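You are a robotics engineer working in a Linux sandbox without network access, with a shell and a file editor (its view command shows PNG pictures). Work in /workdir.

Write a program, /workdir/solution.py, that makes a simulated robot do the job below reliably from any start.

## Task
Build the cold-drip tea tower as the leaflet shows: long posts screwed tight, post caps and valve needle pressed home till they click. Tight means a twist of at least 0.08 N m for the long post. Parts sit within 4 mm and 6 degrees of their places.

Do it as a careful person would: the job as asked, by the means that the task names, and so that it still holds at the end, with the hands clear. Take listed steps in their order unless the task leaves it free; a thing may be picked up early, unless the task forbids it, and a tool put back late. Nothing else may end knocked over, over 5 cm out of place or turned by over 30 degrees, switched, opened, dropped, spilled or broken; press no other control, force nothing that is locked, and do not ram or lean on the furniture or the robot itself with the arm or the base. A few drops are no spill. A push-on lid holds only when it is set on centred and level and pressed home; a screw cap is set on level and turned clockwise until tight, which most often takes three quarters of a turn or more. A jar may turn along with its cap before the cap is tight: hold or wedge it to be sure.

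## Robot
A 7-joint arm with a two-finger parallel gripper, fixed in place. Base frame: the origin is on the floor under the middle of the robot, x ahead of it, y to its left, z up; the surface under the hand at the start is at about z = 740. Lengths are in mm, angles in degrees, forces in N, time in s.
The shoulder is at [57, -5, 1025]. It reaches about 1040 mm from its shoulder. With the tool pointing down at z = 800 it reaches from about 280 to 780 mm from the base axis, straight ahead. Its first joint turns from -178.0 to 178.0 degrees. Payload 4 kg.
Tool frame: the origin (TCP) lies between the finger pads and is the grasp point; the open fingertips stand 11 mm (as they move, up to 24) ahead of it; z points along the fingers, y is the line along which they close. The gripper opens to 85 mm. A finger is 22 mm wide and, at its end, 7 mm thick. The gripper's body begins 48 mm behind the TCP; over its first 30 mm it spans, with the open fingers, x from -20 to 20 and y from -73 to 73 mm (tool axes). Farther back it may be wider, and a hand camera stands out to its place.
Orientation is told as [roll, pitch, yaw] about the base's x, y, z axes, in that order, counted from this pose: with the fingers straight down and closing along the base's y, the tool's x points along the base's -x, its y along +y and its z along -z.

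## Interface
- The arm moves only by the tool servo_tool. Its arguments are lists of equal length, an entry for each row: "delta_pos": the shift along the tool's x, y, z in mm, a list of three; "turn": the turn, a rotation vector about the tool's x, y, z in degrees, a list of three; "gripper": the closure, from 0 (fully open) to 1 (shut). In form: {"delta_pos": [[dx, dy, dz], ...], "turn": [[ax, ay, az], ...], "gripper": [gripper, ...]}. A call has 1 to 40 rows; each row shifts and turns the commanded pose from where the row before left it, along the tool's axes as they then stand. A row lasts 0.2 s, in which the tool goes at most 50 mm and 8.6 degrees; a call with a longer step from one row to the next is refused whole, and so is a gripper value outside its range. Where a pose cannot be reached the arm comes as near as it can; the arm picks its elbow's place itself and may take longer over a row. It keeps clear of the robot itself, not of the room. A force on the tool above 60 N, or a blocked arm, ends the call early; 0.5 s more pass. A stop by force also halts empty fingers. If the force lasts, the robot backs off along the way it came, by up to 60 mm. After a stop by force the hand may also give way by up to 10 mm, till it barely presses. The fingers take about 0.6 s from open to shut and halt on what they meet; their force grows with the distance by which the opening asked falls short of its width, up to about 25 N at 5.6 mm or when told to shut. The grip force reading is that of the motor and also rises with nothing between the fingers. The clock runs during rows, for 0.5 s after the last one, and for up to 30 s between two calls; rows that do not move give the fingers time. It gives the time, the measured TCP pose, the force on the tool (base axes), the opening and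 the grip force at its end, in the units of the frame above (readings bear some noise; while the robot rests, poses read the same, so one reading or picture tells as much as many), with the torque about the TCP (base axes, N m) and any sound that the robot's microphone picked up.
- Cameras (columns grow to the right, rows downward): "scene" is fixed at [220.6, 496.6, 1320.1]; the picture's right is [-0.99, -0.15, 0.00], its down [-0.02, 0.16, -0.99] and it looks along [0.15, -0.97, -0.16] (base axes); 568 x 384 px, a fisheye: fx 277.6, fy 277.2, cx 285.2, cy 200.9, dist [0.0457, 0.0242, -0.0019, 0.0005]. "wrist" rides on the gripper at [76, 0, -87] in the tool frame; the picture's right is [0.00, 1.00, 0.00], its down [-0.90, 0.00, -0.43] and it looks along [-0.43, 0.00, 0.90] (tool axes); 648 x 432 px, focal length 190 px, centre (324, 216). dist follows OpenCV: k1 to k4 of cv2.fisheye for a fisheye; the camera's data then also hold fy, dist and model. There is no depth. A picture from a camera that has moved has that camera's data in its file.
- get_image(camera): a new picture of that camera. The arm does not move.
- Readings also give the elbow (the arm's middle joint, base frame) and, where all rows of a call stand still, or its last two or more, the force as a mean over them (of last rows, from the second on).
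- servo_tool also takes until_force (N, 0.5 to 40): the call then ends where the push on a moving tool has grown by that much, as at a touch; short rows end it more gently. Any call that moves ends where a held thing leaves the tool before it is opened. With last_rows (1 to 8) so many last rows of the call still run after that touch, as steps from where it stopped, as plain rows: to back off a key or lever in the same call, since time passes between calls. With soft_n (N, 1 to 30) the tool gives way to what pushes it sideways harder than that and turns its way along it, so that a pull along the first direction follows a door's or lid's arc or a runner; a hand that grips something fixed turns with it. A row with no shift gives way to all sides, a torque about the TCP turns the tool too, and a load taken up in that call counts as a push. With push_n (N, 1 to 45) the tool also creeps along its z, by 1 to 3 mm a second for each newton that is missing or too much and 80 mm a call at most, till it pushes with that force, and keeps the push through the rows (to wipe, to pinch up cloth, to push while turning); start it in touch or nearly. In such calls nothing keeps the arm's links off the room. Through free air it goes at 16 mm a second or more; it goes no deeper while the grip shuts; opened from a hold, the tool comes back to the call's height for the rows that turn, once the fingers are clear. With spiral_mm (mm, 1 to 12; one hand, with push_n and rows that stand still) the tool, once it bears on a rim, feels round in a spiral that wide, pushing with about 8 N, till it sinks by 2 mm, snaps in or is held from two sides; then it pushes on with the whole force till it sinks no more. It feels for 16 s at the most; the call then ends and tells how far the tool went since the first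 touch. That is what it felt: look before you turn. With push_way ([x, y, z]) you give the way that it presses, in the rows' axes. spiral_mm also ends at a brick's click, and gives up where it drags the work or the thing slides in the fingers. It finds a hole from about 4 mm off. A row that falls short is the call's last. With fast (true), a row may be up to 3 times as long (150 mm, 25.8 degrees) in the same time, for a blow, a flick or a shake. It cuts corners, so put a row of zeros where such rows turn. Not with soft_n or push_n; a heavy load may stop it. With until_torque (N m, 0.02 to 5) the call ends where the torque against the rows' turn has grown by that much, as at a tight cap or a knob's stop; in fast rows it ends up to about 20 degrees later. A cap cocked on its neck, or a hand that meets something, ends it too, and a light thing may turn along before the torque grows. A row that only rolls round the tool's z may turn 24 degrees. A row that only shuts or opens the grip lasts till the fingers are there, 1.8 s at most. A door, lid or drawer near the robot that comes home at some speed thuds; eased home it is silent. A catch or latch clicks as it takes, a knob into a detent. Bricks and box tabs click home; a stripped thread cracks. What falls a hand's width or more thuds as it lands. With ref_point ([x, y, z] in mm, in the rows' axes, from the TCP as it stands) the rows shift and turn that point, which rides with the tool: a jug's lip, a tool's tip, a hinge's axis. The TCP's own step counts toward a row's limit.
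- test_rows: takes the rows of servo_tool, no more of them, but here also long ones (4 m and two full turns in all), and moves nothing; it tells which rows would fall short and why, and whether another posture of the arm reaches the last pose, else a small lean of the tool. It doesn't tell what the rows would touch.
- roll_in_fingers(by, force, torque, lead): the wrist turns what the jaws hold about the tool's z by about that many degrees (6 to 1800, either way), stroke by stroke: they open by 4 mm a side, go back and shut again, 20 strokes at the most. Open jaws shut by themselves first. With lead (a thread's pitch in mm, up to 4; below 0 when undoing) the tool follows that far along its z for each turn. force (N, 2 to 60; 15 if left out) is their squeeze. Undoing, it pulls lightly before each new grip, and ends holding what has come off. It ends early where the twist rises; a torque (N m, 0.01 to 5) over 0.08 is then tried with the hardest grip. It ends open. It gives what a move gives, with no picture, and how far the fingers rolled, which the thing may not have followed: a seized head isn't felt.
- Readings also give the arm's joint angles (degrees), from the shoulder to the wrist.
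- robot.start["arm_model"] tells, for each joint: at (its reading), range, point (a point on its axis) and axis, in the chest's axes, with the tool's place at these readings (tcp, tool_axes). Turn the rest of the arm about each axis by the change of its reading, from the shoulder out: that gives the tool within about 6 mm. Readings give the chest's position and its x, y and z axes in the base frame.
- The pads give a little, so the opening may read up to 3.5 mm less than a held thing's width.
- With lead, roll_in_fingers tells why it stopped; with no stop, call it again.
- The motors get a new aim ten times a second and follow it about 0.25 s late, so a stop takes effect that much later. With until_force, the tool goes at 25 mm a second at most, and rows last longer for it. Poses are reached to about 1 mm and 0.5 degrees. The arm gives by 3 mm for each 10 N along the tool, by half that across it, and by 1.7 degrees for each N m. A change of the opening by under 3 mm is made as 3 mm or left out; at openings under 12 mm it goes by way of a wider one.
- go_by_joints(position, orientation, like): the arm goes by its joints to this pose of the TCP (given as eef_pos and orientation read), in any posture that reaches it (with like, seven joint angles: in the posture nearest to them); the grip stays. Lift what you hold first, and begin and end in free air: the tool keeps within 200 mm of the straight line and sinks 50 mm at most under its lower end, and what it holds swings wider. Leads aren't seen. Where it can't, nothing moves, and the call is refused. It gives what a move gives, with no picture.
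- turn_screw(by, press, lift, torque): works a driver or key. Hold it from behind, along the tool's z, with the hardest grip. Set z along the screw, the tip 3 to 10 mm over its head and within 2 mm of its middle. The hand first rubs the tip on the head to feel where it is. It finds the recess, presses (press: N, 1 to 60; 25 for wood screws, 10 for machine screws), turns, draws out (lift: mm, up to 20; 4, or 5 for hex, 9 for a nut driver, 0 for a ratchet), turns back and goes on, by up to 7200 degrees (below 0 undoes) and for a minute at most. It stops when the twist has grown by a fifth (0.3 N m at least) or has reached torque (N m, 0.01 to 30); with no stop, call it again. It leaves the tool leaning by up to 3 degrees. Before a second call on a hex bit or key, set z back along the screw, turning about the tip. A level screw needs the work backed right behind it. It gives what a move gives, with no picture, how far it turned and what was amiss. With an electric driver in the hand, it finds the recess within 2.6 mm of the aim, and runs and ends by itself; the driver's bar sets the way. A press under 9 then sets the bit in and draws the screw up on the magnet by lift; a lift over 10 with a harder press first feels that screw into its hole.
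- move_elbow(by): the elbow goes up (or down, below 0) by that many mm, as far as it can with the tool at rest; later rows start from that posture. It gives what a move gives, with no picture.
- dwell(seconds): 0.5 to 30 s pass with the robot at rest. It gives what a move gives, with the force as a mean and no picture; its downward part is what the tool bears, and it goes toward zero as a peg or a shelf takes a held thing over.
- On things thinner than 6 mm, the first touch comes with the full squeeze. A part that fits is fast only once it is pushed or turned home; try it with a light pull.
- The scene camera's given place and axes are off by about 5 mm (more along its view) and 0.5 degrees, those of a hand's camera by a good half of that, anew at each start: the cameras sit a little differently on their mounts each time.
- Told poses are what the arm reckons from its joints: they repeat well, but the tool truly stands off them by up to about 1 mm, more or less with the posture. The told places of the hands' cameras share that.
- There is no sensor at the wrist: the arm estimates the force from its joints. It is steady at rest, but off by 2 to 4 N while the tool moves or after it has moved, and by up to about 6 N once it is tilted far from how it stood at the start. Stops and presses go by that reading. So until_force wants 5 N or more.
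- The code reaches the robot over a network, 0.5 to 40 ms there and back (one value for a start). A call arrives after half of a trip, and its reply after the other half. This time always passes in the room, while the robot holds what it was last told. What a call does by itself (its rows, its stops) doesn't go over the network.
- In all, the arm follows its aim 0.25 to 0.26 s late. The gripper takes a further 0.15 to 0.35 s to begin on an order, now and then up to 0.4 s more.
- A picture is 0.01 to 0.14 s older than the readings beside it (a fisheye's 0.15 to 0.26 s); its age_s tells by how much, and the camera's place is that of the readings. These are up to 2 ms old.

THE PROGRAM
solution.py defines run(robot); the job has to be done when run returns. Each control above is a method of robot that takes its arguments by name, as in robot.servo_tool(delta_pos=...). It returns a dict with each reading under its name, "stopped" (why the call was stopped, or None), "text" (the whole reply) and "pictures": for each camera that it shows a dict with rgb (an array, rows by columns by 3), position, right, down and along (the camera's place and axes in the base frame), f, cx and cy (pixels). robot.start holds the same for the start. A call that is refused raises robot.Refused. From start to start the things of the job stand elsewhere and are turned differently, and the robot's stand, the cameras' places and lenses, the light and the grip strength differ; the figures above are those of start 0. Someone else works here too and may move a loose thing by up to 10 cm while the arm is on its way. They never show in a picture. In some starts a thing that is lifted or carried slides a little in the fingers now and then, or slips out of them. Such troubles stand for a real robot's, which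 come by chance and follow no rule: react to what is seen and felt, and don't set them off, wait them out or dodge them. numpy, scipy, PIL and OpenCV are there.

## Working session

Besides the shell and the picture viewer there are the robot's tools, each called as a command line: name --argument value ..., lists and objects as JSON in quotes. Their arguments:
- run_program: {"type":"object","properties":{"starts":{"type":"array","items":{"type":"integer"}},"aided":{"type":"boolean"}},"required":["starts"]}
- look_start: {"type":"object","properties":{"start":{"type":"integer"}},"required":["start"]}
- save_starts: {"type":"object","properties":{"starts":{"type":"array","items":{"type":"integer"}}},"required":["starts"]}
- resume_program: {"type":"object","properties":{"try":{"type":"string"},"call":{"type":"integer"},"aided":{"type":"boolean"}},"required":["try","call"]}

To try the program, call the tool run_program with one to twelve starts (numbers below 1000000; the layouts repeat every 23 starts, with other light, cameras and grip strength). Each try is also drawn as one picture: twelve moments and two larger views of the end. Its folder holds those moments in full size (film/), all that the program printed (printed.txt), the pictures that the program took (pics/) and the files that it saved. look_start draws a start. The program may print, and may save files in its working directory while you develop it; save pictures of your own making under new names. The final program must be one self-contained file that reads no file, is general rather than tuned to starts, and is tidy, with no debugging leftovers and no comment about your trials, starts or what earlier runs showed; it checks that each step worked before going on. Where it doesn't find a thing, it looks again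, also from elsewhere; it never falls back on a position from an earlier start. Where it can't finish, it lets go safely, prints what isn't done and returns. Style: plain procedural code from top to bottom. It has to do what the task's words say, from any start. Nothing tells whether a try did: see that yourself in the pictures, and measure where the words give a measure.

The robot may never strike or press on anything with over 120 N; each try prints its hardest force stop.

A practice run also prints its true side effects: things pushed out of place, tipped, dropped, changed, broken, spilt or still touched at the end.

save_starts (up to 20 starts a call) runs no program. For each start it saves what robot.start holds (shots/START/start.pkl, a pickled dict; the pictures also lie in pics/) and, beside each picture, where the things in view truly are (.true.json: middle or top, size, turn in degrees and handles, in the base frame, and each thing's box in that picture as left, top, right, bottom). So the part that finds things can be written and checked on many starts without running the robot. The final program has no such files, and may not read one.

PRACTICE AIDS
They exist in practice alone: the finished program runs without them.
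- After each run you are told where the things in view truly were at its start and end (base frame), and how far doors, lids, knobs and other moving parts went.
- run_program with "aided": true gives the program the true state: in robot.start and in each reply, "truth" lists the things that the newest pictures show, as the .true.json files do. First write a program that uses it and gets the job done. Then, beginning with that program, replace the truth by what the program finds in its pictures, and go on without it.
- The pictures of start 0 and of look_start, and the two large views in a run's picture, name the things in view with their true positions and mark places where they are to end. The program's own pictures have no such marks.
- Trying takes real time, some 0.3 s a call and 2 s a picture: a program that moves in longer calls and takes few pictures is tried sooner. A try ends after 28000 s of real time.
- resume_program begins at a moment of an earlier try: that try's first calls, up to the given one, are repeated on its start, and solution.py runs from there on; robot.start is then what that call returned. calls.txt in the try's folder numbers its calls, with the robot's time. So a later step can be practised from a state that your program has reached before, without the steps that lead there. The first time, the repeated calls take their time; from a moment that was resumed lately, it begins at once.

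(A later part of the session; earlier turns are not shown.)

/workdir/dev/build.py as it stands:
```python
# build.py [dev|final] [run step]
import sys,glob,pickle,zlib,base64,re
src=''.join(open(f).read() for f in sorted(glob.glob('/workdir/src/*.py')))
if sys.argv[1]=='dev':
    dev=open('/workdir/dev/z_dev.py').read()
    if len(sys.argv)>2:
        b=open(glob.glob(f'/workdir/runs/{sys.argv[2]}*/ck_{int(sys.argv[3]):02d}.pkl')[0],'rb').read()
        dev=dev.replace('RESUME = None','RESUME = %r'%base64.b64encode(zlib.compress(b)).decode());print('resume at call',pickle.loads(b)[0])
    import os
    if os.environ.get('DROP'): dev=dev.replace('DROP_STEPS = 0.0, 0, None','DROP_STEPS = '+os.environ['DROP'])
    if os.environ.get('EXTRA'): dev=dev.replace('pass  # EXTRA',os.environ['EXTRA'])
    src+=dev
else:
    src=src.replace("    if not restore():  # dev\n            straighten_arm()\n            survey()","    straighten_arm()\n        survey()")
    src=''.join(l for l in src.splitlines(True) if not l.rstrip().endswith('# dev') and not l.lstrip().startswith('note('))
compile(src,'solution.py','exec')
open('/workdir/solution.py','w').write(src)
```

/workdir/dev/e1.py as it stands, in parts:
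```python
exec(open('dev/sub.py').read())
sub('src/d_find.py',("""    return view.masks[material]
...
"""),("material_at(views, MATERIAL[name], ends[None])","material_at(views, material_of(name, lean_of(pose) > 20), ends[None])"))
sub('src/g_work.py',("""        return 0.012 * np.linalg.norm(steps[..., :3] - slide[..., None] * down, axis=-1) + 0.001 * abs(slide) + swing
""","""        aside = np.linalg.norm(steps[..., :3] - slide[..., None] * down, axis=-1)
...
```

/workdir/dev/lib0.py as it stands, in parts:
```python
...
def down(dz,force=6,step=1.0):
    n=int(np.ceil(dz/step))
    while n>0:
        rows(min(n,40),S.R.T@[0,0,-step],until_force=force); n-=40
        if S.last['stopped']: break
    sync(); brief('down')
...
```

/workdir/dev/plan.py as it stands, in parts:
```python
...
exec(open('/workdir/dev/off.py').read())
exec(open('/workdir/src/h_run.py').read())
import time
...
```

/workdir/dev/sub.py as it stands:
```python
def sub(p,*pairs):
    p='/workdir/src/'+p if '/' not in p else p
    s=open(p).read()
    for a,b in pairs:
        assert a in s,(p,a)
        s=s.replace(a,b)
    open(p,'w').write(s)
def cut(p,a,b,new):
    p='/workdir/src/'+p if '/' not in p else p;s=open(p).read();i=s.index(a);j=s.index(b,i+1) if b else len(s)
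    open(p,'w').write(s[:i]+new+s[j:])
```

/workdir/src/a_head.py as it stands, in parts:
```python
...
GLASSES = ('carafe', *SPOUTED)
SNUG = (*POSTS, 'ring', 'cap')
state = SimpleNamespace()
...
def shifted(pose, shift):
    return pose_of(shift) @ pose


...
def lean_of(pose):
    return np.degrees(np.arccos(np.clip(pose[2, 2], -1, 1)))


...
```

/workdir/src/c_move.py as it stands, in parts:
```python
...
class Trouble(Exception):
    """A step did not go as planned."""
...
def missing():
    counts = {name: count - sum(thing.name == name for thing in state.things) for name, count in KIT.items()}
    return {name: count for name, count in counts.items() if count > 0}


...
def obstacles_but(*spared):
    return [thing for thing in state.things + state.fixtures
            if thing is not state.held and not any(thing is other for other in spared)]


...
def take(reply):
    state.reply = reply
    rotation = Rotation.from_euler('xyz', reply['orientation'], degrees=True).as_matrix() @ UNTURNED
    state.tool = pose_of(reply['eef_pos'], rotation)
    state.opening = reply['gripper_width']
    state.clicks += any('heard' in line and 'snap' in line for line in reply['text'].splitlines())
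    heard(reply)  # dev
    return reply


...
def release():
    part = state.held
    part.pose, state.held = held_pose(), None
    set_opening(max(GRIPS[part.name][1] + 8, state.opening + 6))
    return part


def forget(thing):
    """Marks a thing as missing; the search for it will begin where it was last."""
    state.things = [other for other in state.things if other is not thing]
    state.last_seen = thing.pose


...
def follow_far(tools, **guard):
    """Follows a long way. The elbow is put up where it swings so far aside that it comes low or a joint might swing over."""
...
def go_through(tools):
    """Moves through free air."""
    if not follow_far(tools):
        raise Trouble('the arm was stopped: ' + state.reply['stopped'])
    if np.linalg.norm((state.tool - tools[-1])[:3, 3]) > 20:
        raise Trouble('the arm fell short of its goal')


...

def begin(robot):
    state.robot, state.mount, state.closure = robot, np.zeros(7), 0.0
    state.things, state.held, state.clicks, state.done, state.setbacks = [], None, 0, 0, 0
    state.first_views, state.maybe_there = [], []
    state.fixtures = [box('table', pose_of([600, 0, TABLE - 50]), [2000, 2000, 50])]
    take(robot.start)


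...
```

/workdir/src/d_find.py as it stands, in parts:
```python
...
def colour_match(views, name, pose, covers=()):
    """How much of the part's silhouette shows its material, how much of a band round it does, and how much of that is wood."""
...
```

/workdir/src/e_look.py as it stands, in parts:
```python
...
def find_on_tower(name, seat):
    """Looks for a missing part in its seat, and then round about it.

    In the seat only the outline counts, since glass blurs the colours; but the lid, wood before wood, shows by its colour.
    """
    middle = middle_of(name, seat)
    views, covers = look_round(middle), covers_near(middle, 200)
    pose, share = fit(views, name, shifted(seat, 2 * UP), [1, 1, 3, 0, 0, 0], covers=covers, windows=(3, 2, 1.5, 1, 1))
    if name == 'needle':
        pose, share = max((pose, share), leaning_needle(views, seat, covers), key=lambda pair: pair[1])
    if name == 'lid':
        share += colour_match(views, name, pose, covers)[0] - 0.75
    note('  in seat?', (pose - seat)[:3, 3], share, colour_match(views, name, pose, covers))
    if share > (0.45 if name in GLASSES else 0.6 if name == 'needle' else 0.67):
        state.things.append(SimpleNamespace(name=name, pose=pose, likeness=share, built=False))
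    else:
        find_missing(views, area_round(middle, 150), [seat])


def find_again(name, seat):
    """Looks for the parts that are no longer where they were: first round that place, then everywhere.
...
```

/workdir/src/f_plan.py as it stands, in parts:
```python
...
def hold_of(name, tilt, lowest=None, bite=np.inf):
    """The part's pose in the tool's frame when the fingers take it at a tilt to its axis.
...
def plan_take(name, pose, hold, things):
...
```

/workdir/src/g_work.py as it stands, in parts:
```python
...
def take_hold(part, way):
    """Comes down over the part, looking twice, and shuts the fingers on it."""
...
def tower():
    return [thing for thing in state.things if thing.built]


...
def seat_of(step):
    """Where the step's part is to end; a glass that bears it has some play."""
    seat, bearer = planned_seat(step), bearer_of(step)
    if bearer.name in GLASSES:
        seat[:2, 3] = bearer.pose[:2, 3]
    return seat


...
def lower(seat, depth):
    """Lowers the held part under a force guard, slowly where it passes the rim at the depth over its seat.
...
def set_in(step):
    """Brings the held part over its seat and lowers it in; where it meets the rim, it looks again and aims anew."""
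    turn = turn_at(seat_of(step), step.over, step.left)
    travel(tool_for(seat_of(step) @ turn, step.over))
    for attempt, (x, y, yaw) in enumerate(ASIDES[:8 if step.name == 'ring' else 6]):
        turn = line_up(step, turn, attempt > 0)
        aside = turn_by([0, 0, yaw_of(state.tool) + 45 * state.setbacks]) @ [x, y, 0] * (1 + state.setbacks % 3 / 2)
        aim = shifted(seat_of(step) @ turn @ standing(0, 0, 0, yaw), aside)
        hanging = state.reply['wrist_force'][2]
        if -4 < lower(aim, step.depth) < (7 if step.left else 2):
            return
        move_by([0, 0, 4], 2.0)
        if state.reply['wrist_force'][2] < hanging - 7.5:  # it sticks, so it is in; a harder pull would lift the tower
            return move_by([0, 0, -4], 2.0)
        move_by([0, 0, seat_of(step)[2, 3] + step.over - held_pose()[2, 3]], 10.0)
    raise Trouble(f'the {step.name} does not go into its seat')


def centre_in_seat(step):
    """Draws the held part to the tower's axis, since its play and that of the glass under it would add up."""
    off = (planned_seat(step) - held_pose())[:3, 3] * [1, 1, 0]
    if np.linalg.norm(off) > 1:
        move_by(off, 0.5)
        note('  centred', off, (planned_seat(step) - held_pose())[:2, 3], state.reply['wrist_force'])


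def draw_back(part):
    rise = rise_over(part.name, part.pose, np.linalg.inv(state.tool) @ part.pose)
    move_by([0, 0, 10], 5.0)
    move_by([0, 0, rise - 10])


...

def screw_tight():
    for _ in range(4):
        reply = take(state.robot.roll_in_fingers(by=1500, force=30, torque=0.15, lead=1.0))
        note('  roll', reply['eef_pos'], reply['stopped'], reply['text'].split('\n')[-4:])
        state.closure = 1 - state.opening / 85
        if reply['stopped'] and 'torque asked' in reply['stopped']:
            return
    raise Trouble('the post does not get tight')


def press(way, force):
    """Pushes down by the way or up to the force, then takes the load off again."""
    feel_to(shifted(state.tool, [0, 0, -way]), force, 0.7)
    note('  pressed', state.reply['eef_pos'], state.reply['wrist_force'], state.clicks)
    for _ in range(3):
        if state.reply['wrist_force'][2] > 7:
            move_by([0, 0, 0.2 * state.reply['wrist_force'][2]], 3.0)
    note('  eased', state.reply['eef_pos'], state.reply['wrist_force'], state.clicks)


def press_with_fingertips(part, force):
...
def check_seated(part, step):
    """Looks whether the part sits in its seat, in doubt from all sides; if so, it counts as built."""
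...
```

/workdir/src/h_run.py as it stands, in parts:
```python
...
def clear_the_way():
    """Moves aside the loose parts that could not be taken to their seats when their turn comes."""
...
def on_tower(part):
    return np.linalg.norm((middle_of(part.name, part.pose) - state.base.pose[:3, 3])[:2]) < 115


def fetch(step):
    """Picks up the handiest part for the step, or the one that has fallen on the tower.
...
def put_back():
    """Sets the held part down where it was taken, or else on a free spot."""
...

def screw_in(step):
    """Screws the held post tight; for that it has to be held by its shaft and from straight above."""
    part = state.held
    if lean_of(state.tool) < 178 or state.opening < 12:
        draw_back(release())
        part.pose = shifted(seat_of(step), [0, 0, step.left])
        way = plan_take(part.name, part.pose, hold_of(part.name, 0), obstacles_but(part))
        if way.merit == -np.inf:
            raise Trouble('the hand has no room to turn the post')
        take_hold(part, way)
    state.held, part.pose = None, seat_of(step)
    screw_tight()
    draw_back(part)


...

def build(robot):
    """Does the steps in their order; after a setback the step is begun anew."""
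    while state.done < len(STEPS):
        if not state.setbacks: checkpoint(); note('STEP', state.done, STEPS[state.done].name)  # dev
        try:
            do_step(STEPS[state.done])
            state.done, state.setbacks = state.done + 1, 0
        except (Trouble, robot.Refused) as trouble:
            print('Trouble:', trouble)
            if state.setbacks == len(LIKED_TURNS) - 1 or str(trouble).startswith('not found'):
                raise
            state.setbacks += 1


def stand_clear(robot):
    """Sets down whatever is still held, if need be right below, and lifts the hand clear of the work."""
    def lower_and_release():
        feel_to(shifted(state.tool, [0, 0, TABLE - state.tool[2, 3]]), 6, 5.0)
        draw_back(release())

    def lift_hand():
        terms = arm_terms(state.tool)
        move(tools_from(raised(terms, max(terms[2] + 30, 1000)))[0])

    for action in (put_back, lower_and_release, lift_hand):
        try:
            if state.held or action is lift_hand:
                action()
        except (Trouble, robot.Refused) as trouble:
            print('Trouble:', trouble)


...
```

```bash
cd /workdir && for s in 168 170 172; do echo == $s; awk '/STEP 17/{f=1} f' runs/064_start$s/log.txt | cut -c1-170 | grep -v "bearer\|  at \|tower\|guess\|elbow\|eased" | head -48; done
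```

```text
== 168
[555] STEP 17 needle
[555]   way [475.44 287.42 746.     0.     0.  ] merit 19.99 open 26 tilt 0.0 terms [ 34.68 505.18 865.5    0.32  -0.     0.  ]
[558]   hover [-0.31  0.09 -0.  ]
[561]   close [ 0.07  0.01 -0.  ] 0.83 off [-0.39  0.78  0.07  0.07 -0.17  0.09]
[563]   width 8.1
[563]   in hand [ 0.29 -0.    0.2   0.   -0.2  -0.  ]
[566]   held [-0.13  0.06 -0.09 -0.01 -0.    0.  ] 0.91 free [-0.04  0.09 -0.31 -0.   -0.03  0.  ] 0.91
[568]   held [-0.03  0.04  0.04 -0.04 -0.16 -0.  ] 0.7 free [-0.02  0.06  0.08 -0.04 -0.32 -0.  ] 0.73
[572]     STOP FORCED: the held thing left the tool
[573] PRINT Trouble: the needle slipped out of the fingers
[582]   in seat? [11.91 15.64 11.24] 0.6 [0.69 0.07 0.27]
[709] PRINT Trouble: not found: needle
[709] Traceback (most recent call last):
  File "solution.py", line 2241, in run
    build(robot)
    ~~~~~^^^^^^^
  File "solution.py", line 2208, in build
    do_step(STEPS[state.done])
    ~~~~~~~^^^^^^^^^^^^^^^^^^^
  File "solution.py", line 2180, in do_step
    find_again(step.name, seat_of(step))
    ~~~~~~~~~~^^^^^^^^^^^^^^^^^^^^^^^^^^
  File "solution.py", line 1458, in find_again
    find_everywhere()
    ~~~~~~~~~~~~~~~^^
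  File "solution.py", line 1358, in find_everywhere
    raise Trouble('not found: ' + ', '.join(missing()))
<run_path>.Trouble: not found: needle

[709] PRINT Stopped: not found: needle
[709] PRINT Not done: needle, ice grid, lid
[710] PRINT END done 17 cpu 118 time 1418.5 MB 440
== 170
[647] STEP 17 needle
[647]   way [438.6  442.03 746.     0.     0.  ] merit 19.97 open 26 tilt 0.0 terms [ 49.42 582.01 865.5    0.58   0.     0.  ]
[650]   hover [ 0.4   0.43 -0.  ]
[653]   close [-0.05 -0.39  0.  ] 0.88 off [ 0.11  0.27  0.18 -0.11 -0.09 -0.25]
[654]   width 8.1
[654]   in hand [-1.04  0.    0.3  -0.   -0.2  -0.  ]
[657]   held [ 0.37  0.16  0.29 -0.04 -0.03 -0.  ] 0.85 free [ 0.03  0.21  0.96 -0.03  0.14 -0.  ] 0.88
[659]   held [-0.01 -0.3   0.02  0.11 -0.05  0.  ] 0.62 free [ 0.11 -0.28  8.98  0.22  0.85 -0.  ] 0.85
[659]     SLID
[661]   held [-0.32  0.07 -0.19  0.03 -0.13 -0.  ] 0.81 free [-0.02  0.04 -1.05  0.03 -0.29 -0.  ] 0.85
[666]     STOP FORCED: the held thing left the tool
[667] PRINT Trouble: the needle slipped out of the fingers
[676]   in seat? [-0.83 -0.07  8.29] 0.73 [0.68 0.01 0.18]
[676] found again [('needle', array([ 477.,   78., 1024.]), 16, 0, 0.73)]
[676]   way [461.32  78.19 967.29  15.35   0.05] merit 8.93 open 26 tilt 15.0 terms [  10.61  425.31 1081.4   -10.79   -0.      0.55]
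[679]   hover [-0.53 -0.31 -0.  ]
[682]   close [-1.1   0.03  0.  ] 0.77 off [ 0.25 -0.09 -0.2  -0.13  0.2   0.1 ]
[684]   width 7.5
[684]   in hand [-0.26  0.   -0.09 -0.    0.06  0.  ]
[687]   held [0.34 0.16 0.18 0.05 0.13 0.  ] 0.72 free [0.11 0.17 1.06 0.15 0.74 0.  ] 0.77
[689]   held [0.14 0.01 0.01 0.08 0.19 0.  ] 0.73 free [ 0.33 -0.06 15.27  0.01 -0.69 -0.  ] 0.74
[695]     short 2.08 [0.97 0.76] [0.5, 0.2, 0.3] [0.1, 0.15, 0.2]
[696]     SOUND heard: snap
[696]     STOP stopped in row 23: the held thing left the tool; the commanded pose is now the measured one
[697] PRINT Trouble: the needle slipped out of the fingers
[706]   in seat? [0.85 1.29 1.18] 0.65 [0.63 0.   0.08]
[706] found again [('needle', array([ 463.,   79., 1019.]), 0, 41, 0.65)]
[706]   way [462.9   78.72 960.18   0.     0.  ] merit 19.97 open 26 tilt 0.0 terms [  11.06  410.51 1079.68   68.85   -0.      0.  ]
[709]   hover [0.13 0.59 0.  ]
[712]   close [ 0.07 -0.77  0.  ] 0.74 off [ 0.37 -0.4   0.33  0.03  0.16  0.1 ]
[713]   width 8.1
[713]   in hand [-1.15 -0.    0.22  0.    0.1   0.  ]
[716]   held [ 0.27 -0.04  0.25  0.04 -0.09  0.  ] 0.52 free [-0.02  0.02  1.32  0.09 -1.03  0.  ] 0.73
[716]     SLID
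[718]   held [-0.01  0.06 -0.    0.01 -0.01 -0.  ] 0.77 free [ 0.01  0.07 -0.03  0.02 -0.04 -0.  ] 0.77
[724]     short 0.17 [ 0.12 -0.16] [0.0, -1.4, -0.9] [0.42, 0.06, 0.05]
[725]   pressed [462.8, 80.5, 1076.4] [-2.2, -0.2, 22.6] 4
[735]   pressed [464.7, 79.9, 1100.5] [-1.4, 0.7, 35.7] 4
[743]   pressed [465.3, 80.7, 1100.8] [-0.2, 0.5, 34.0] 4
[747] PRINT Trouble: the needle did not click
[747]   way [463.51  80.04 955.46  -0.26  -0.32] merit 18.87 open 26 tilt 0.0 terms [  11.14  410.72 1074.96  -96.25    0.26   -0.32]
[750]   hover [-1.38  3.89  0.  ]
[753]   close [-0.02  1.37  0.  ] 0.77 off [ 0.27  0.14  0.11  0.1   0.21 -0.09]
[755]   width 7.5
[755]   in hand [ 0.78  0.   -0.87 -0.    0.31  0.  ]
[758]   held [-0.12  0.2  -0.13 -0.02  0.05  0.  ] 0.83 free [ 0.02  0.28 -0.69  0.01 -0.8   0.  ] 0.89
[760]   held [ 0.    0.06 -0.04 -0.01  0.09  0.  ] 0.83 free [ 0.1   0.05  0.35  0.03  1.53 -0.  ] 0.85
[762]     short 23.54 [0.8 0.3] [-1.4, -1.1, 2.0] [0.43, -0.08, 0.14]
== 172
[540] STEP 17 needle
[540]   way [407.04 483.44 746.     0.     0.  ] merit 19.98 open 26 tilt 0.0 terms [ 54.33 595.11 865.5    0.67   0.     0.  ]
[543]   hover [-0.05 -0.7  -0.  ]
[546]   close [-0.15  0.03 -0.  ] 0.86 off [-0.03 -0.27 -0.1   0.12 -0.3   0.01]
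[547]   width 8.1
[547]   in hand [-0.37 -0.    0.1   0.   -0.3  -0.  ]
[550]   held [ 0.11 -0.06  0.05  0.03  0.09  0.  ] 0.85 free [ 0.   -0.06  0.26  0.04  0.33 -0.  ] 0.89
[552]   held [ 0.04  0.07  0.04 -0.   -0.01 -0.  ] 0.82 free [-0.01  0.07  0.12 -0.   -0.   -0.  ] 0.82
[557]     STOP FORCED: the held thing left the tool
[558] PRINT Trouble: the needle slipped out of the fingers
[567]   in seat? [ 0.69 -0.67  8.9 ] 0.71 [0.66 0.   0.2 ]
[567] found again [('needle', array([ 429.,   85., 1025.]), 16, 115, 0.71)]
[567]   way [435.47  70.41 967.9   -6.57  14.31] merit 7.73 open 26 tilt 15.0 terms [  13.2   378.15 1081.89  101.49   -0.93   -0.18]
[570]   hover [ 0.43 -0.18 -0.  ]
[573]   close [-0.03 -0.76 -0.  ] 0.82 off [-0.72 -0.18 -0.56  0.23 -0.11  0.01]
[575]   width 8.1
[575]   in hand [ 1.16  0.   -0.31  0.   -0.15  0.  ]
[578]   held [-0.11 -0.1  -0.15  0.11  0.34  0.  ] 0.79 free [ 0.02 -0.08 -0.65  0.15  0.61  0.  ] 0.8
[580]   held [-0.19  0.07 -0.1  -0.03  0.19  0.  ] 0.81 free [ 0.01  0.06 -1.06 -0.05  0.24  0.  ] 0.85
[586]     short 3.46 [0.93 0.29] [-0.2, -2.0, 0.7] [0.33, 0.11, 0.23]
[587]     SOUND heard: snap
[587]     STOP stopped in row 23: the held thing left the tool; the commanded pose is now the measured one
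[588] PRINT Trouble: the needle slipped out of the fingers
[597]   in seat? [-0.38 -0.69  1.3 ] 0.67 [0.64 0.   0.05]
[597] found again [('needle', array([ 434.,   71., 1019.]), 0, -73, 0.67)]
[597]   way [434.2   71.31 960.3    0.    -0.  ] merit 19.99 open 26 tilt 0.0 terms [  10.79  380.93 1079.8    70.21    0.      0.  ]
[600]   hover [-0.54 -0.6  -0.  ]
[603]   close [ 0.13 -0.42 -0.  ] 0.83 off [-0.21 -0.06  0.01  0.28  0.15 -0.07]
[604]   width 8.1
[604]   in hand [-0.43 -0.   -0.1   0.    0.2  -0.  ]
[607]   held [ 0.14 -0.07  0.19  0.04 -0.15  0.  ] 0.8 free [-0.03 -0.03  0.41  0.08 -0.42  0.  ] 0.84
[609]   held [ 0.03  0.03  0.05  0.02 -0.04  0.  ] 0.75 free [-0.03  0.05  0.06  0.04 -0.38  0.  ] 0.77
[610]     short 25.96 [-0.31 -0.63] [1.5, -2.7, -1.1] [0.22, 0.29, 0.09]
[613]   held [-0.13 -0.01 -0.05 -0.06 -0.13  0.  ] 0.78 free [-0.02  0.02 -0.2  -0.05 -0.35 -0.  ] 0.8
[614]     short 26.51 [-0.3  -0.83] [1.4, -2.8, -2.3] [0.39, 0.27, 0.04]
[617]   held [-0.06 -0.03 -0.02 -0.03 -0.07  0.  ] 0.84 free [-0.   -0.03 -0.12 -0.05 -0.26 -0.  ] 0.86
[618]     short 27.13 [ 2.16 -0.65] [0.9, -2.4, -0.2] [0.39, 0.21, 0.04]
[621]   held [ 0.04  0.03  0.03 -0.05  0.   -0.  ] 0.81 free [ 0.    0.05  0.11 -0.06  0.01 -0.  ] 0.79
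[622]     short 28.0 [ 0.96 -0.26] [0.6, -0.5, -0.8] [0.1, 0.14, 0.05]
[625]   held [ 0.   -0.08 -0.01  0.04  0.02  0.  ] 0.85 free [-0.   -0.08  0.01  0.05  0.06  0.  ] 0.87
[631]     short 1.81 [ 0.22 -0.5 ] [3.6, -0.7, -0.6] [0.1, 0.64, 0.04]
[632]   pressed [435.0, 70.9, 1073.7] [0.5, -1.4, 17.3] 4
[642]   pressed [436.2, 71.6, 1101.9] [2.3, -3.3, 1.2] 4
[647]   pressed [437.8, 71.4, 1101.1] [2.0, -0.1, 36.2] 4
[651] PRINT Trouble: the needle did not click
[651]   way [434.96  70.86 954.21  -0.26  -0.09] merit 19.58 open 26 tilt 0.0 terms [  10.69  381.02 1073.71  -69.69    0.04   -0.28]
[654]   hover [-1.16  3.81  0.  ]
[657]   close [-0.16 -0.12  0.  ] 0.7 off [ 0.09 -0.22 -0.17  0.13  0.01  0.08]
```

```bash
cd /workdir && cat > dev/e.py <<'EOF'
exec(open('dev/sub.py').read())
sub('src/e_look.py',
('''    In the seat only the outline counts, since glass blurs the colours; but the lid, wood before wood, shows by its colour.
''','''    A faint outline will do for a glass, or where the colour backs it up; but steel has about the colour of glass.
'''),
('''    if name == 'lid':
        share += colour_match(views, name, pose, covers)[0] - 0.75
''','''    backed = name not in ('filter', 'ice grid') and colour_match(views, name, pose, covers)[0] > 0.5
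'''),
("(0.45 if name in GLASSES else 0.6 if name == 'needle' else 0.67)","(0.45 if backed or name in GLASSES else 0.67)"))
sub('src/c_move.py',
("    state.clicks += any(","    state.fast |= any("),
('''    """Moves through free air."""
    if not follow_far(tools):
        raise''','''    """Moves through free air; once the arm has bumped into something, it feels its way for the rest of the step."""
    if not follow_far(tools, **({'until_force': 15} if state.bumped else {})):
        state.bumped = True
        raise'''),
('''    state.things, state.held, state.clicks, state.done, state.setbacks = [], None, 0, 0, 0
    state.first_views, state.maybe_there = [], []
''','''    state.things, state.first_views, state.maybe_there, state.held = [], [], [], None
    begin_step(0)
'''),
('''def begin(robot):''','''def begin_step(done):
    """A step's part is fast once it has clicked or been screwed down."""
    state.done, state.setbacks, state.fast, state.bumped = done, 0, False, False


def begin(robot):'''))
sub('src/g_work.py',
("        if -4 < lower(aim, step.depth) < (7 if step.left else 2):","        if -4 < lower(aim, step.depth) < (7 if step.left else 2) or state.fast:"),
('''def screw_tight():
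    for _ in range(4):''','''def screw_tight():
    """Turns the held post till the twist tells that it is tight, and lets go of it."""
    part, state.held = state.held, None
    for _ in range(4):'''),
('''        if reply['stopped'] and 'torque asked' in reply['stopped']:
            return
    raise Trouble('the post does not get tight')
''','''        state.fast = 'torque asked' in (reply['stopped'] or '')
        if state.fast:
            break
    draw_back(part)
'''),
("state.reply['wrist_force'], state.clicks)\n    for","state.reply['wrist_force'], state.fast)\n    for"),
("state.reply['wrist_force'], state.clicks)\n\n","state.reply['wrist_force'], state.fast)\n\n"))
s=open('src/h_run.py').read()
a=s.index('def screw_in(step):');b=s.index('def build(robot):')
s=s[:a]+'''def screw_in(part, step):
    """Screws the post tight; for that it has to be held by its shaft and from straight above."""
    if state.held and (lean_of(state.tool) < 178 or state.opening < 12):
        draw_back(release())
    part.pose = shifted(seat_of(step), [0, 0, step.left])
    if not state.held:
        way = plan_take(part.name, part.pose, hold_of(part.name, 0), obstacles_but(part))
        if way.merit == -np.inf:
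            raise Trouble('the hand has no room to turn the post')
        take_hold(part, way)
    screw_tight()


def press_home(part):
    """Presses the cap or needle till it is heard to click, if need be with the fingertips."""
    if state.held:
        press(16, 32)
        draw_back(release())
    for force in (36, 40):
        if not state.fast:
            press_with_fingertips(part, force)


def in_seat(step):
    """The step's part, if it has come to stand in its seat already; one that is fast cannot be anywhere else."""
    seat = seat_of(step)
    if state.fast and step.name in missing():
        state.things.append(SimpleNamespace(name=step.name, pose=seat, built=False))
    for part in [part for part in state.things if part.name == step.name and not part.built and on_tower(part)]:
        x, y, z = (part.pose - seat)[:3, 3]
        if state.fast or np.hypot(x, y) < 2.5 and -2.5 < z < 2.5 + step.left and lean_of(part.pose) < 2:
            return part
    return None


def get_part(step):
    """Takes the step's part in hand, unless it is in its seat already: a pull at a fast one would lift the tower."""
    if state.held and state.fast:
        draw_back(release())
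    elif state.held:
        put_back()
    for _ in range(4):
        if missing() and not state.fast:
            find_again(step.name, seat_of(step))
        if in_seat(step):
            return in_seat(step)
        clear_the_way()
        if not missing():
            fetch(step)
        if state.held:
            return state.held
    raise Trouble(f'the {step.name} cannot be taken')


def do_step(step):
    part = get_part(step)
    if state.held:
        set_in(step)
    if step.name == 'long post':
        screw_in(part, step)
    elif step.left:
        press_home(part)
    elif state.held:
        if step.name not in SNUG:
            centre_in_seat(step)
        draw_back(release())
    if step.left and not state.fast:
        forget(part)
        raise Trouble(f'the {step.name} does not get fast')
    check_seated(part, step)


'''+s[b:]
open('src/h_run.py','w').write(s)
sub('src/h_run.py',("            state.done, state.setbacks = state.done + 1, 0\n","            begin_step(state.done + 1)\n"),
('''    """Sets down whatever is still held, if need be right below, and lifts the hand clear of the work."""
''','''    """Sets down whatever is still held, if need be right below, and lifts the hand clear of the work."""
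'''),
("    for action in (put_back, lower_and_release, lift_hand):","    for action in (put_back, lower_and_release, lift_hand)[state.fast:]:"))
EOF
python dev/e.py; grep -n "clicks" src/*.py; sed -n '/^def screw_tight/,/^def press(/p' src/g_work.py
```

```text
def screw_tight():
    """Turns the held post till the twist tells that it is tight, and lets go of it."""
    part, state.held = state.held, None
    for _ in range(4):
        reply = take(state.robot.roll_in_fingers(by=1500, force=30, torque=0.15, lead=1.0))
        note('  roll', reply['eef_pos'], reply['stopped'], reply['text'].split('\n')[-4:])
        state.closure = 1 - state.opening / 85
        state.fast = 'torque asked' in (reply['stopped'] or '')
        if state.fast:
            break
    draw_back(part)


def press(way, force):
```

```bash
cd /workdir && cat > dev/e.py <<'EOF'
exec(open('dev/sub.py').read())
sub('src/g_work.py',("        state.fast = 'torque asked'","        state.fast |= 'torque asked'"))
sub('src/h_run.py',("    if step.name == 'long post':\n        screw_in","    if step.name == 'long post' and not state.fast:\n        screw_in"),
("    for action in (put_back, lower_and_release, lift_hand)[state.fast:]:","    for action in (lower_and_release, lift_hand) if state.fast else (put_back, lower_and_release, lift_hand):"))
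EOF
python dev/e.py; DROP="-0.8,4,(1,13,14,15,17)" python dev/build.py dev; python -m py_compile solution.py && echo ok
```

```text
ok
```

run_program --starts '[168,170,171,172,173,174,175,176]' --aided true

```text
start 168: the program ran to its end; ended at 1118 s after 556 calls; force stops 0; side effects: none; picture: runs/065_start168/film.png
truly, at the start (base frame, mm): tower base middle [451.0, -78.0, 757.0], turned -91.0 degrees; short post middle [525.0, 294.0, 791.0], turned 97.0 degrees; short post middle [574.0, 300.0, 791.0], turned 97.0 degrees; short post middle [624.0, 305.0, 791.0], turned 97.0 degrees; shelf ring middle [349.0, 142.0, 747.0], turned 110.0 degrees; shelf ring middle [541.0, 142.0, 747.0], turned 160.0 degrees; glass carafe middle [659.0, -156.0, 779.0], turned 95.0 degrees; carafe funnel middle [441.0, -521.0, 748.0], turned 5.0 degrees; short leaf glass middle [676.0, -270.0, 776.0], turned -131.0 degrees; tall water glass middle [287.0, -198.0, 787.0], turned 67.0 degrees; stemmed leaf filter middle [385.0, -226.0, 777.0], turned -125.0 degrees; drip spreader middle [511.0, -248.0, 748.0], turned -57.0 degrees; ice grid middle [452.0, -438.0, 773.0], turned 167.0 degrees; wooden lid middle [303.0, -441.0, 748.0], turned 4.0 degrees; long post middle [519.0, 342.0, 827.0], turned 97.0 degrees; post cap middle [383.0, -297.0, 750.0], turned -41.0 degrees
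truly, at the end (base frame, mm): tower base middle [451.0, -78.0, 757.0], turned -91.0 degrees; short post middle [417.0, -135.0, 959.0], turned 46.0 degrees; shelf ring middle [452.0, -78.0, 987.0], turned 29.0 degrees; shelf ring middle [452.0, -78.0, 906.0], turned 149.0 degrees; glass carafe middle [452.0, -78.0, 803.0], turned 49.0 degrees; tall water glass middle [452.0, -77.0, 1003.0], turned 96.0 degrees; ice grid middle [452.0, -78.0, 1031.0], turned -154.0 degrees; wooden lid middle [453.0, -78.0, 1052.0], turned 54.0 degrees; long post middle [417.0, -135.0, 845.0], turned 51.0 degrees; post cap middle [417.0, -135.0, 1005.0], turned -16.0 degrees; post cap middle [517.0, -79.0, 1005.0], turned -20.0 degrees; long post middle [419.0, -20.0, 845.0], turned 73.0 degrees; post cap middle [419.0, -21.0, 1005.0], turned -120.0 degrees; copper valve needle middle [453.0, -77.0, 1019.0], turned 52.0 degrees
Trouble: the cap slipped out of the fingers
Trouble: the cap slipped out of the fingers
END done 20 cpu 50 time 1117.5 MB 357

start 170: the program ran to its end; ended at 1445 s after 725 calls; force stops 0; side effects: none; picture: runs/065_start170/film.png
truly, at the start (base frame, mm): tower base middle [464.0, 80.0, 757.0], turned -90.0 degrees; short post middle [487.0, 459.0, 791.0], turned 108.0 degrees; short post middle [535.0, 474.0, 791.0], turned 108.0 degrees; short post middle [583.0, 490.0, 791.0], turned 108.0 degrees; shelf ring middle [349.0, 292.0, 747.0], turned 110.0 degrees; shelf ring middle [577.0, 308.0, 747.0], turned 168.0 degrees; glass carafe middle [647.0, 7.0, 779.0], turned 173.0 degrees; carafe funnel middle [628.0, 120.0, 748.0], turned -133.0 degrees; short leaf glass middle [524.0, -352.0, 766.0], turned -178.0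 degrees; tall water glass middle [748.0, -151.0, 787.0], turned 62.0 degrees; stemmed leaf filter middle [319.0, 80.0, 777.0], turned -161.0 degrees; drip spreader middle [433.0, -82.0, 748.0], turned 142.0 degrees; ice grid middle [654.0, -84.0, 773.0], turned -65.0 degrees; wooden lid middle [448.0, -453.0, 748.0], turned -145.0 degrees; long post middle [473.0, 505.0, 827.0], turned 108.0 degrees; post cap middle [262.0, -130.0, 750.0], turned -26.0 degrees
truly, at the end (base frame, mm): tower base middle [464.0, 80.0, 757.0], turned -90.0 degrees; short post middle [432.0, 138.0, 959.0], turned 108.0 degrees; shelf ring middle [465.0, 80.0, 987.0], turned 150.0 degrees; shelf ring middle [464.0, 80.0, 906.0], turned 150.0 degrees; glass carafe middle [464.0, 80.0, 803.0], turned -130.0 degrees; tall water glass middle [465.0, 80.0, 1003.0], turned 86.0 degrees; ice grid middle [464.0, 80.0, 1031.0], turned -37.0 degrees; wooden lid middle [464.0, 79.0, 1052.0], turned 175.0 degrees; long post middle [431.0, 138.0, 845.0], turned 102.0 degrees; post cap middle [431.0, 23.0, 1005.0], turned 19.0 degrees; post cap middle [530.0, 80.0, 1005.0], turned 7.0 degrees; long post middle [530.0, 80.0, 845.0], turned 74.0 degrees; post cap middle [432.0, 138.0, 1005.0], turned 75.0 degrees; copper valve needle middle [464.0, 80.0, 1019.0], turned 56.0 degrees
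Trouble: the long post slipped out of the fingers
Trouble: the carafe slipped out of the fingers
Trouble: the cap slipped out of the fingers
Trouble: the cap slipped out of the fingers
Trouble: the cap slipped out of the fingers
Trouble: the needle slipped out of the fingers
END done 20 cpu 100 time 1445.1 MB 423

start 171: the program ran to its end; ended at 1410 s after 698 calls; force stops 0; side effects: none; picture: runs/065_start171/film.png
truly, at the start (base frame, mm): tower base middle [614.0, 30.0, 757.0], turned -90.0 degrees; short post middle [537.0, 400.0, 791.0], turned 98.0 degrees; short post middle [586.0, 408.0, 791.0], turned 98.0 degrees; short post middle [636.0, 415.0, 791.0], turned 98.0 degrees; shelf ring middle [512.0, 245.0, 747.0], turned 114.0 degrees; shelf ring middle [726.0, 235.0, 747.0], turned 175.0 degrees; glass carafe middle [863.0, -92.0, 779.0], turned 36.0 degrees; carafe funnel middle [578.0, -461.0, 748.0], turned -51.0 degrees; short leaf glass middle [466.0, -312.0, 776.0], turned -179.0 degrees; stemmed leaf filter middle [621.0, -134.0, 777.0], turned 1.0 degrees; drip spreader middle [559.0, -275.0, 748.0], turned 95.0 degrees; ice grid middle [492.0, -442.0, 773.0], turned 75.0 degrees; wooden lid middle [458.0, -160.0, 748.0], turned 146.0 degrees; long post middle [530.0, 448.0, 827.0], turned 98.0 degrees; long post middle [579.0, 455.0, 827.0], turned 98.0 degrees; post cap middle [566.0, -182.0, 750.0], turned -143.0 degrees
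truly, at the end (base frame, mm): tower base middle [614.0, 30.0, 757.0], turned -90.0 degrees; short post middle [582.0, 87.0, 959.0], turned 78.0 degrees; shelf ring middle [615.0, 30.0, 987.0], turned 150.0 degrees; shelf ring middle [615.0, 30.0, 906.0], turned -90.0 degrees; glass carafe middle [615.0, 30.0, 803.0], turned 102.0 degrees; tall water glass middle [615.0, 29.0, 1003.0], turned 26.0 degrees; drip spreader middle [615.0, 30.0, 932.0], turned 130.0 degrees; ice grid middle [616.0, 29.0, 1031.0], turned 104.0 degrees; wooden lid middle [615.0, 29.0, 1052.0], turned 161.0 degrees; long post middle [581.0, -27.0, 845.0], turned 45.0 degrees; post cap middle [681.0, 30.0, 1006.0], turned 33.0 degrees; long post middle [582.0, 88.0, 845.0], turned 95.0 degrees; post cap middle [582.0, 87.0, 1005.0], turned -115.0 degrees; long post middle [680.0, 30.0, 845.0], turned 63.0 degrees; post cap middle [581.0, -27.0, 1005.0], turned 158.0 degrees; copper valve needle middle [616.0, 29.0, 1019.0], turned 55.0 degrees
Trouble: the long post slipped out of the fingers
Trouble: the ring slipped out of the fingers
Trouble: the cap slipped out of the fingers
Trouble: the cap slipped out of the fingers
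Trouble: the cap slipped out of the fingers
Trouble: the needle slipped out of the fingers
Trouble: the lid slipped out of the fingers
END done 20 cpu 90 time 1409.6 MB 361

start 172: the program ran to its end; ended at 1407 s after 713 calls; force stops 0; side effects: none; picture: runs/065_start172/film.png
truly, at the start (base frame, mm): tower base middle [433.0, 70.0, 757.0], turned -84.0 degrees; short post middle [456.0, 471.0, 791.0], turned 77.0 degrees; short post middle [505.0, 460.0, 791.0], turned 77.0 degrees; short post middle [553.0, 448.0, 791.0], turned 77.0 degrees; shelf ring middle [349.0, 292.0, 747.0], turned 110.0 degrees; shelf ring middle [572.0, 292.0, 747.0], turned -165.0 degrees; glass carafe middle [508.0, -99.0, 779.0], turned -102.0 degrees; carafe funnel middle [407.0, -165.0, 748.0], turned -39.0 degrees; short leaf glass middle [663.0, 49.0, 776.0], turned -9.0 degrees; tall water glass middle [311.0, -167.0, 787.0], turned 94.0 degrees; stemmed leaf filter middle [687.0, -200.0, 777.0], turned -6.0 degrees; drip spreader middle [545.0, -434.0, 748.0], turned -146.0 degrees; ice grid middle [353.0, -373.0, 773.0], turned -44.0 degrees; wooden lid middle [272.0, -28.0, 748.0], turned -131.0 degrees; long post middle [467.0, 518.0, 827.0], turned 77.0 degrees; post cap middle [730.0, -12.0, 750.0], turned -14.0 degrees
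truly, at the end (base frame, mm): tower base middle [433.0, 70.0, 757.0], turned -84.0 degrees; short post middle [395.0, 124.0, 959.0], turned 88.0 degrees; short post middle [499.0, 77.0, 959.0], turned -151.0 degrees; shelf ring middle [433.0, 70.0, 906.0], turned 156.0 degrees; shelf ring middle [434.0, 70.0, 987.0], turned -84.0 degrees; glass carafe middle [433.0, 71.0, 803.0], turned -26.0 degrees; short leaf glass middle [433.0, 71.0, 894.0], turned -3.0 degrees; tall water glass middle [434.0, 70.0, 1003.0], turned 139.0 degrees; ice grid middle [434.0, 71.0, 1031.0], turned 17.0 degrees; wooden lid middle [435.0, 71.0, 1052.0], turned -100.0 degrees; long post middle [395.0, 123.0, 845.0], turned 102.0 degrees; post cap middle [499.0, 77.0, 1005.0], turned 55.0 degrees; post cap middle [395.0, 124.0, 1005.0], turned 113.0 degrees; long post middle [499.0, 77.0, 845.0], turned 45.0 degrees; post cap middle [407.0, 10.0, 1005.0], turned -170.0 degrees; copper valve needle middle [434.0, 70.0, 1019.0], turned 30.0 degrees
Trouble: the long post slipped out of the fingers
Trouble: the short post slipped out of the fingers
Trouble: the ring slipped out of the fingers
Trouble: the ring slipped out of the fingers
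Trouble: the fingers missed the cap
Trouble: the cap slipped out of the fingers
Trouble: the cap slipped out of the fingers
END done 20 cpu 90 time 1407.4 MB 367

start 173: the program ran to its end; ended at 1237 s after 624 calls; force stops 0; side effects: none; picture: runs/065_start173/film.png
truly, at the start (base frame, mm): tower base middle [514.0, -70.0, 757.0], turned -90.0 degrees; short post middle [442.0, 323.0, 791.0], turned 81.0 degrees; short post middle [491.0, 315.0, 791.0], turned 81.0 degrees; short post middle [540.0, 306.0, 791.0], turned 81.0 degrees; shelf ring middle [394.0, 166.0, 747.0], turned 109.0 degrees; shelf ring middle [591.0, 142.0, 747.0], turned 160.0 degrees; glass carafe middle [569.0, -255.0, 779.0], turned 171.0 degrees; carafe funnel middle [358.0, -2.0, 748.0], turned -83.0 degrees; short leaf glass middle [754.0, -163.0, 776.0], turned -3.0 degrees; tall water glass middle [590.0, -587.0, 787.0], turned 55.0 degrees; stemmed leaf filter middle [673.0, -128.0, 777.0], turned -32.0 degrees; drip spreader middle [810.0, -474.0, 748.0], turned -80.0 degrees; ice grid middle [416.0, -433.0, 773.0], turned -31.0 degrees; wooden lid middle [394.0, -245.0, 748.0], turned -35.0 degrees; long post middle [449.0, 370.0, 827.0], turned 81.0 degrees; post cap middle [472.0, -510.0, 750.0], turned 45.0 degrees
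truly, at the end (base frame, mm): tower base middle [514.0, -70.0, 757.0], turned -90.0 degrees; short post middle [481.0, -127.0, 959.0], turned 50.0 degrees; short post middle [481.0, -13.0, 959.0], turned 66.0 degrees; shelf ring middle [514.0, -70.0, 906.0], turned 30.0 degrees; shelf ring middle [514.0, -71.0, 987.0], turned 150.0 degrees; glass carafe middle [514.0, -70.0, 803.0], turned 135.0 degrees; short leaf glass middle [514.0, -71.0, 894.0], turned 5.0 degrees; tall water glass middle [514.0, -71.0, 1003.0], turned 95.0 degrees; ice grid middle [514.0, -71.0, 1031.0], turned 6.0 degrees; wooden lid middle [514.0, -72.0, 1052.0], turned -11.0 degrees; long post middle [481.0, -127.0, 845.0], turned 64.0 degrees; post cap middle [580.0, -70.0, 1005.0], turned 93.0 degrees; post cap middle [481.0, -13.0, 1005.0], turned -170.0 degrees; long post middle [481.0, -13.0, 845.0], turned 75.0 degrees; post cap middle [481.0, -127.0, 1005.0], turned -37.0 degrees; copper valve needle middle [514.0, -71.0, 1019.0], turned 63.0 degrees
Trouble: the long post slipped out of the fingers
Trouble: the cap slipped out of the fingers
Trouble: the cap slipped out of the fingers
Trouble: the needle slipped out of the fingers
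END done 20 cpu 61 time 1236.7 MB 353

start 174: the program ran to its end; ended at 1198 s after 607 calls; force stops 0; side effects: none; picture: runs/065_start174/film.png
truly, at the start (base frame, mm): tower base middle [500.0, 126.0, 757.0], turned 177.0 degrees; short post middle [450.0, 499.0, 791.0], turned 94.0 degrees; short post middle [500.0, 503.0, 791.0], turned 94.0 degrees; short post middle [550.0, 507.0, 791.0], turned 94.0 degrees; shelf ring middle [367.0, 345.0, 747.0], turned -1.0 degrees; shelf ring middle [559.0, 325.0, 747.0], turned 176.0 degrees; glass carafe middle [497.0, -44.0, 779.0], turned 78.0 degrees; carafe funnel middle [595.0, -26.0, 748.0], turned -157.0 degrees; short leaf glass middle [382.0, -169.0, 776.0], turned -90.0 degrees; tall water glass middle [450.0, -381.0, 787.0], turned -128.0 degrees; stemmed leaf filter middle [291.0, -116.0, 777.0], turned 172.0 degrees; drip spreader middle [303.0, -278.0, 748.0], turned -128.0 degrees; ice grid middle [419.0, -268.0, 773.0], turned 101.0 degrees; wooden lid middle [296.0, -8.0, 748.0], turned -26.0 degrees; long post middle [446.0, 547.0, 827.0], turned 94.0 degrees; post cap middle [444.0, -147.0, 750.0], turned 22.0 degrees
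truly, at the end (base frame, mm): tower base middle [501.0, 126.0, 757.0], turned 177.0 degrees; short post middle [560.0, 156.0, 959.0], turned 82.0 degrees; short post middle [445.0, 162.0, 959.0], turned 87.0 degrees; shelf ring middle [501.0, 126.0, 987.0], turned 57.0 degrees; shelf ring middle [501.0, 126.0, 906.0], turned 177.0 degrees; glass carafe middle [501.0, 126.0, 803.0], turned 50.0 degrees; short leaf glass middle [501.0, 125.0, 894.0], turned 73.0 degrees; tall water glass middle [501.0, 125.0, 1003.0], turned -86.0 degrees; drip spreader middle [501.0, 126.0, 932.0], turned -61.0 degrees; ice grid middle [500.0, 125.0, 1031.0], turned 153.0 degrees; wooden lid middle [500.0, 125.0, 1052.0], turned -9.0 degrees; long post middle [445.0, 162.0, 845.0], turned 67.0 degrees; post cap middle [445.0, 162.0, 1005.0], turned 66.0 degrees; long post middle [559.0, 156.0, 845.0], turned 107.0 degrees; post cap middle [497.0, 60.0, 1005.0], turned 112.0 degrees; post cap middle [560.0, 156.0, 1005.0], turned 82.0 degrees
Trouble: the long post slipped out of the fingers
Trouble: the leaf glass is not where it was
END done 20 cpu 69 time 1197.5 MB 364

start 175: the program ran to its end; ended at 1248 s after 618 calls; force stops 0; side effects: none; picture: runs/065_start175/film.png
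truly, at the start (base frame, mm): tower base middle [514.0, 30.0, 757.0], turned -90.0 degrees; short post middle [482.0, 399.0, 791.0], turned 89.0 degrees; short post middle [532.0, 398.0, 791.0], turned 89.0 degrees; short post middle [582.0, 397.0, 791.0], turned 89.0 degrees; shelf ring middle [357.0, 259.0, 747.0], turned 7.0 degrees; shelf ring middle [600.0, 248.0, 747.0], turned -115.0 degrees; glass carafe middle [686.0, -13.0, 779.0], turned -100.0 degrees; carafe funnel middle [509.0, -175.0, 748.0], turned 69.0 degrees; short leaf glass middle [715.0, -125.0, 776.0], turned -124.0 degrees; tall water glass middle [726.0, -290.0, 787.0], turned 151.0 degrees; stemmed leaf filter middle [506.0, -373.0, 777.0], turned -168.0 degrees; drip spreader middle [419.0, -178.0, 748.0], turned 175.0 degrees; ice grid middle [364.0, -446.0, 773.0], turned 125.0 degrees; wooden lid middle [341.0, -51.0, 748.0], turned -50.0 degrees; long post middle [483.0, 447.0, 827.0], turned 89.0 degrees; post cap middle [370.0, 97.0, 750.0], turned 96.0 degrees
truly, at the end (base frame, mm): tower base middle [514.0, 30.0, 757.0], turned -90.0 degrees; short post middle [482.0, 87.0, 959.0], turned 80.0 degrees; shelf ring middle [515.0, 30.0, 987.0], turned 30.0 degrees; shelf ring middle [515.0, 31.0, 906.0], turned -90.0 degrees; glass carafe middle [514.0, 30.0, 803.0], turned -48.0 degrees; tall water glass middle [515.0, 30.0, 1003.0], turned -179.0 degrees; ice grid middle [515.0, 31.0, 1031.0], turned 170.0 degrees; wooden lid middle [515.0, 30.0, 1052.0], turned 85.0 degrees; long post middle [481.0, 87.0, 845.0], turned 80.0 degrees; post cap middle [481.0, -27.0, 1005.0], turned -13.0 degrees; long post middle [481.0, -27.0, 845.0], turned 75.0 degrees; post cap middle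 [580.0, 30.0, 1005.0], turned 132.0 degrees; long post middle [580.0, 30.0, 845.0], turned 53.0 degrees; post cap middle [482.0, 87.0, 1005.0], turned -35.0 degrees; copper valve needle middle [515.0, 30.0, 1019.0], turned 50.0 degrees
Trouble: the long post slipped out of the fingers
Trouble: the carafe slipped out of the fingers
Trouble: the cap slipped out of the fingers
Trouble: the cap slipped out of the fingers
Trouble: the needle slipped out of the fingers
END done 20 cpu 71 time 1247.6 MB 364

start 176: the program ran to its end; ended at 1260 s after 623 calls; force stops 0; side effects: none; picture: runs/065_start176/film.png
truly, at the start (base frame, mm): tower base middle [514.0, -20.0, 757.0], turned -90.0 degrees; short post middle [548.0, 355.0, 791.0], turned 91.0 degrees; short post middle [598.0, 356.0, 791.0], turned 91.0 degrees; short post middle [648.0, 357.0, 791.0], turned 91.0 degrees; shelf ring middle [394.0, 196.0, 747.0], turned 110.0 degrees; shelf ring middle [604.0, 202.0, 747.0], turned 150.0 degrees; glass carafe middle [630.0, -193.0, 779.0], turned 30.0 degrees; carafe funnel middle [660.0, -47.0, 748.0], turned 1.0 degrees; short leaf glass middle [657.0, -305.0, 784.0], turned 86.0 degrees; tall water glass middle [376.0, -191.0, 787.0], turned 27.0 degrees; stemmed leaf filter middle [439.0, -508.0, 777.0], turned 130.0 degrees; drip spreader middle [556.0, -404.0, 748.0], turned -59.0 degrees; ice grid middle [318.0, -444.0, 773.0], turned -148.0 degrees; wooden lid middle [334.0, -69.0, 748.0], turned 122.0 degrees; long post middle [547.0, 403.0, 827.0], turned 91.0 degrees; post cap middle [354.0, -323.0, 750.0], turned 160.0 degrees
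truly, at the end (base frame, mm): tower base middle [514.0, -20.0, 757.0], turned -90.0 degrees; short post middle [481.0, -77.0, 959.0], turned 56.0 degrees; short post middle [481.0, 38.0, 959.0], turned 66.0 degrees; shelf ring middle [515.0, -20.0, 987.0], turned 150.0 degrees; shelf ring middle [515.0, -20.0, 906.0], turned 150.0 degrees; glass carafe middle [514.0, -20.0, 803.0], turned -11.0 degrees; carafe funnel middle [513.0, -20.0, 843.0], turned -15.0 degrees; short leaf glass middle [515.0, -20.0, 894.0], turned 111.0 degrees; tall water glass middle [515.0, -20.0, 1003.0], turned 53.0 degrees; drip spreader middle [515.0, -19.0, 932.0], turned -29.0 degrees; ice grid middle [515.0, -20.0, 1031.0], turned -92.0 degrees; wooden lid middle [515.0, -20.0, 1052.0], turned 16.0 degrees; long post middle [580.0, -20.0, 845.0], turned 51.0 degrees; post cap middle [481.0, -77.0, 1005.0], turned -154.0 degrees; long post middle [481.0, -77.0, 845.0], turned 53.0 degrees; post cap middle [580.0, -20.0, 1005.0], turned 17.0 degrees
Trouble: the long post slipped out of the fingers
Trouble: the fingers met something
Trouble: the cap slipped out of the fingers
Trouble: the cap slipped out of the fingers
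Trouble: the needle slipped out of the fingers
END done 20 cpu 67 time 1259.8 MB 366
```

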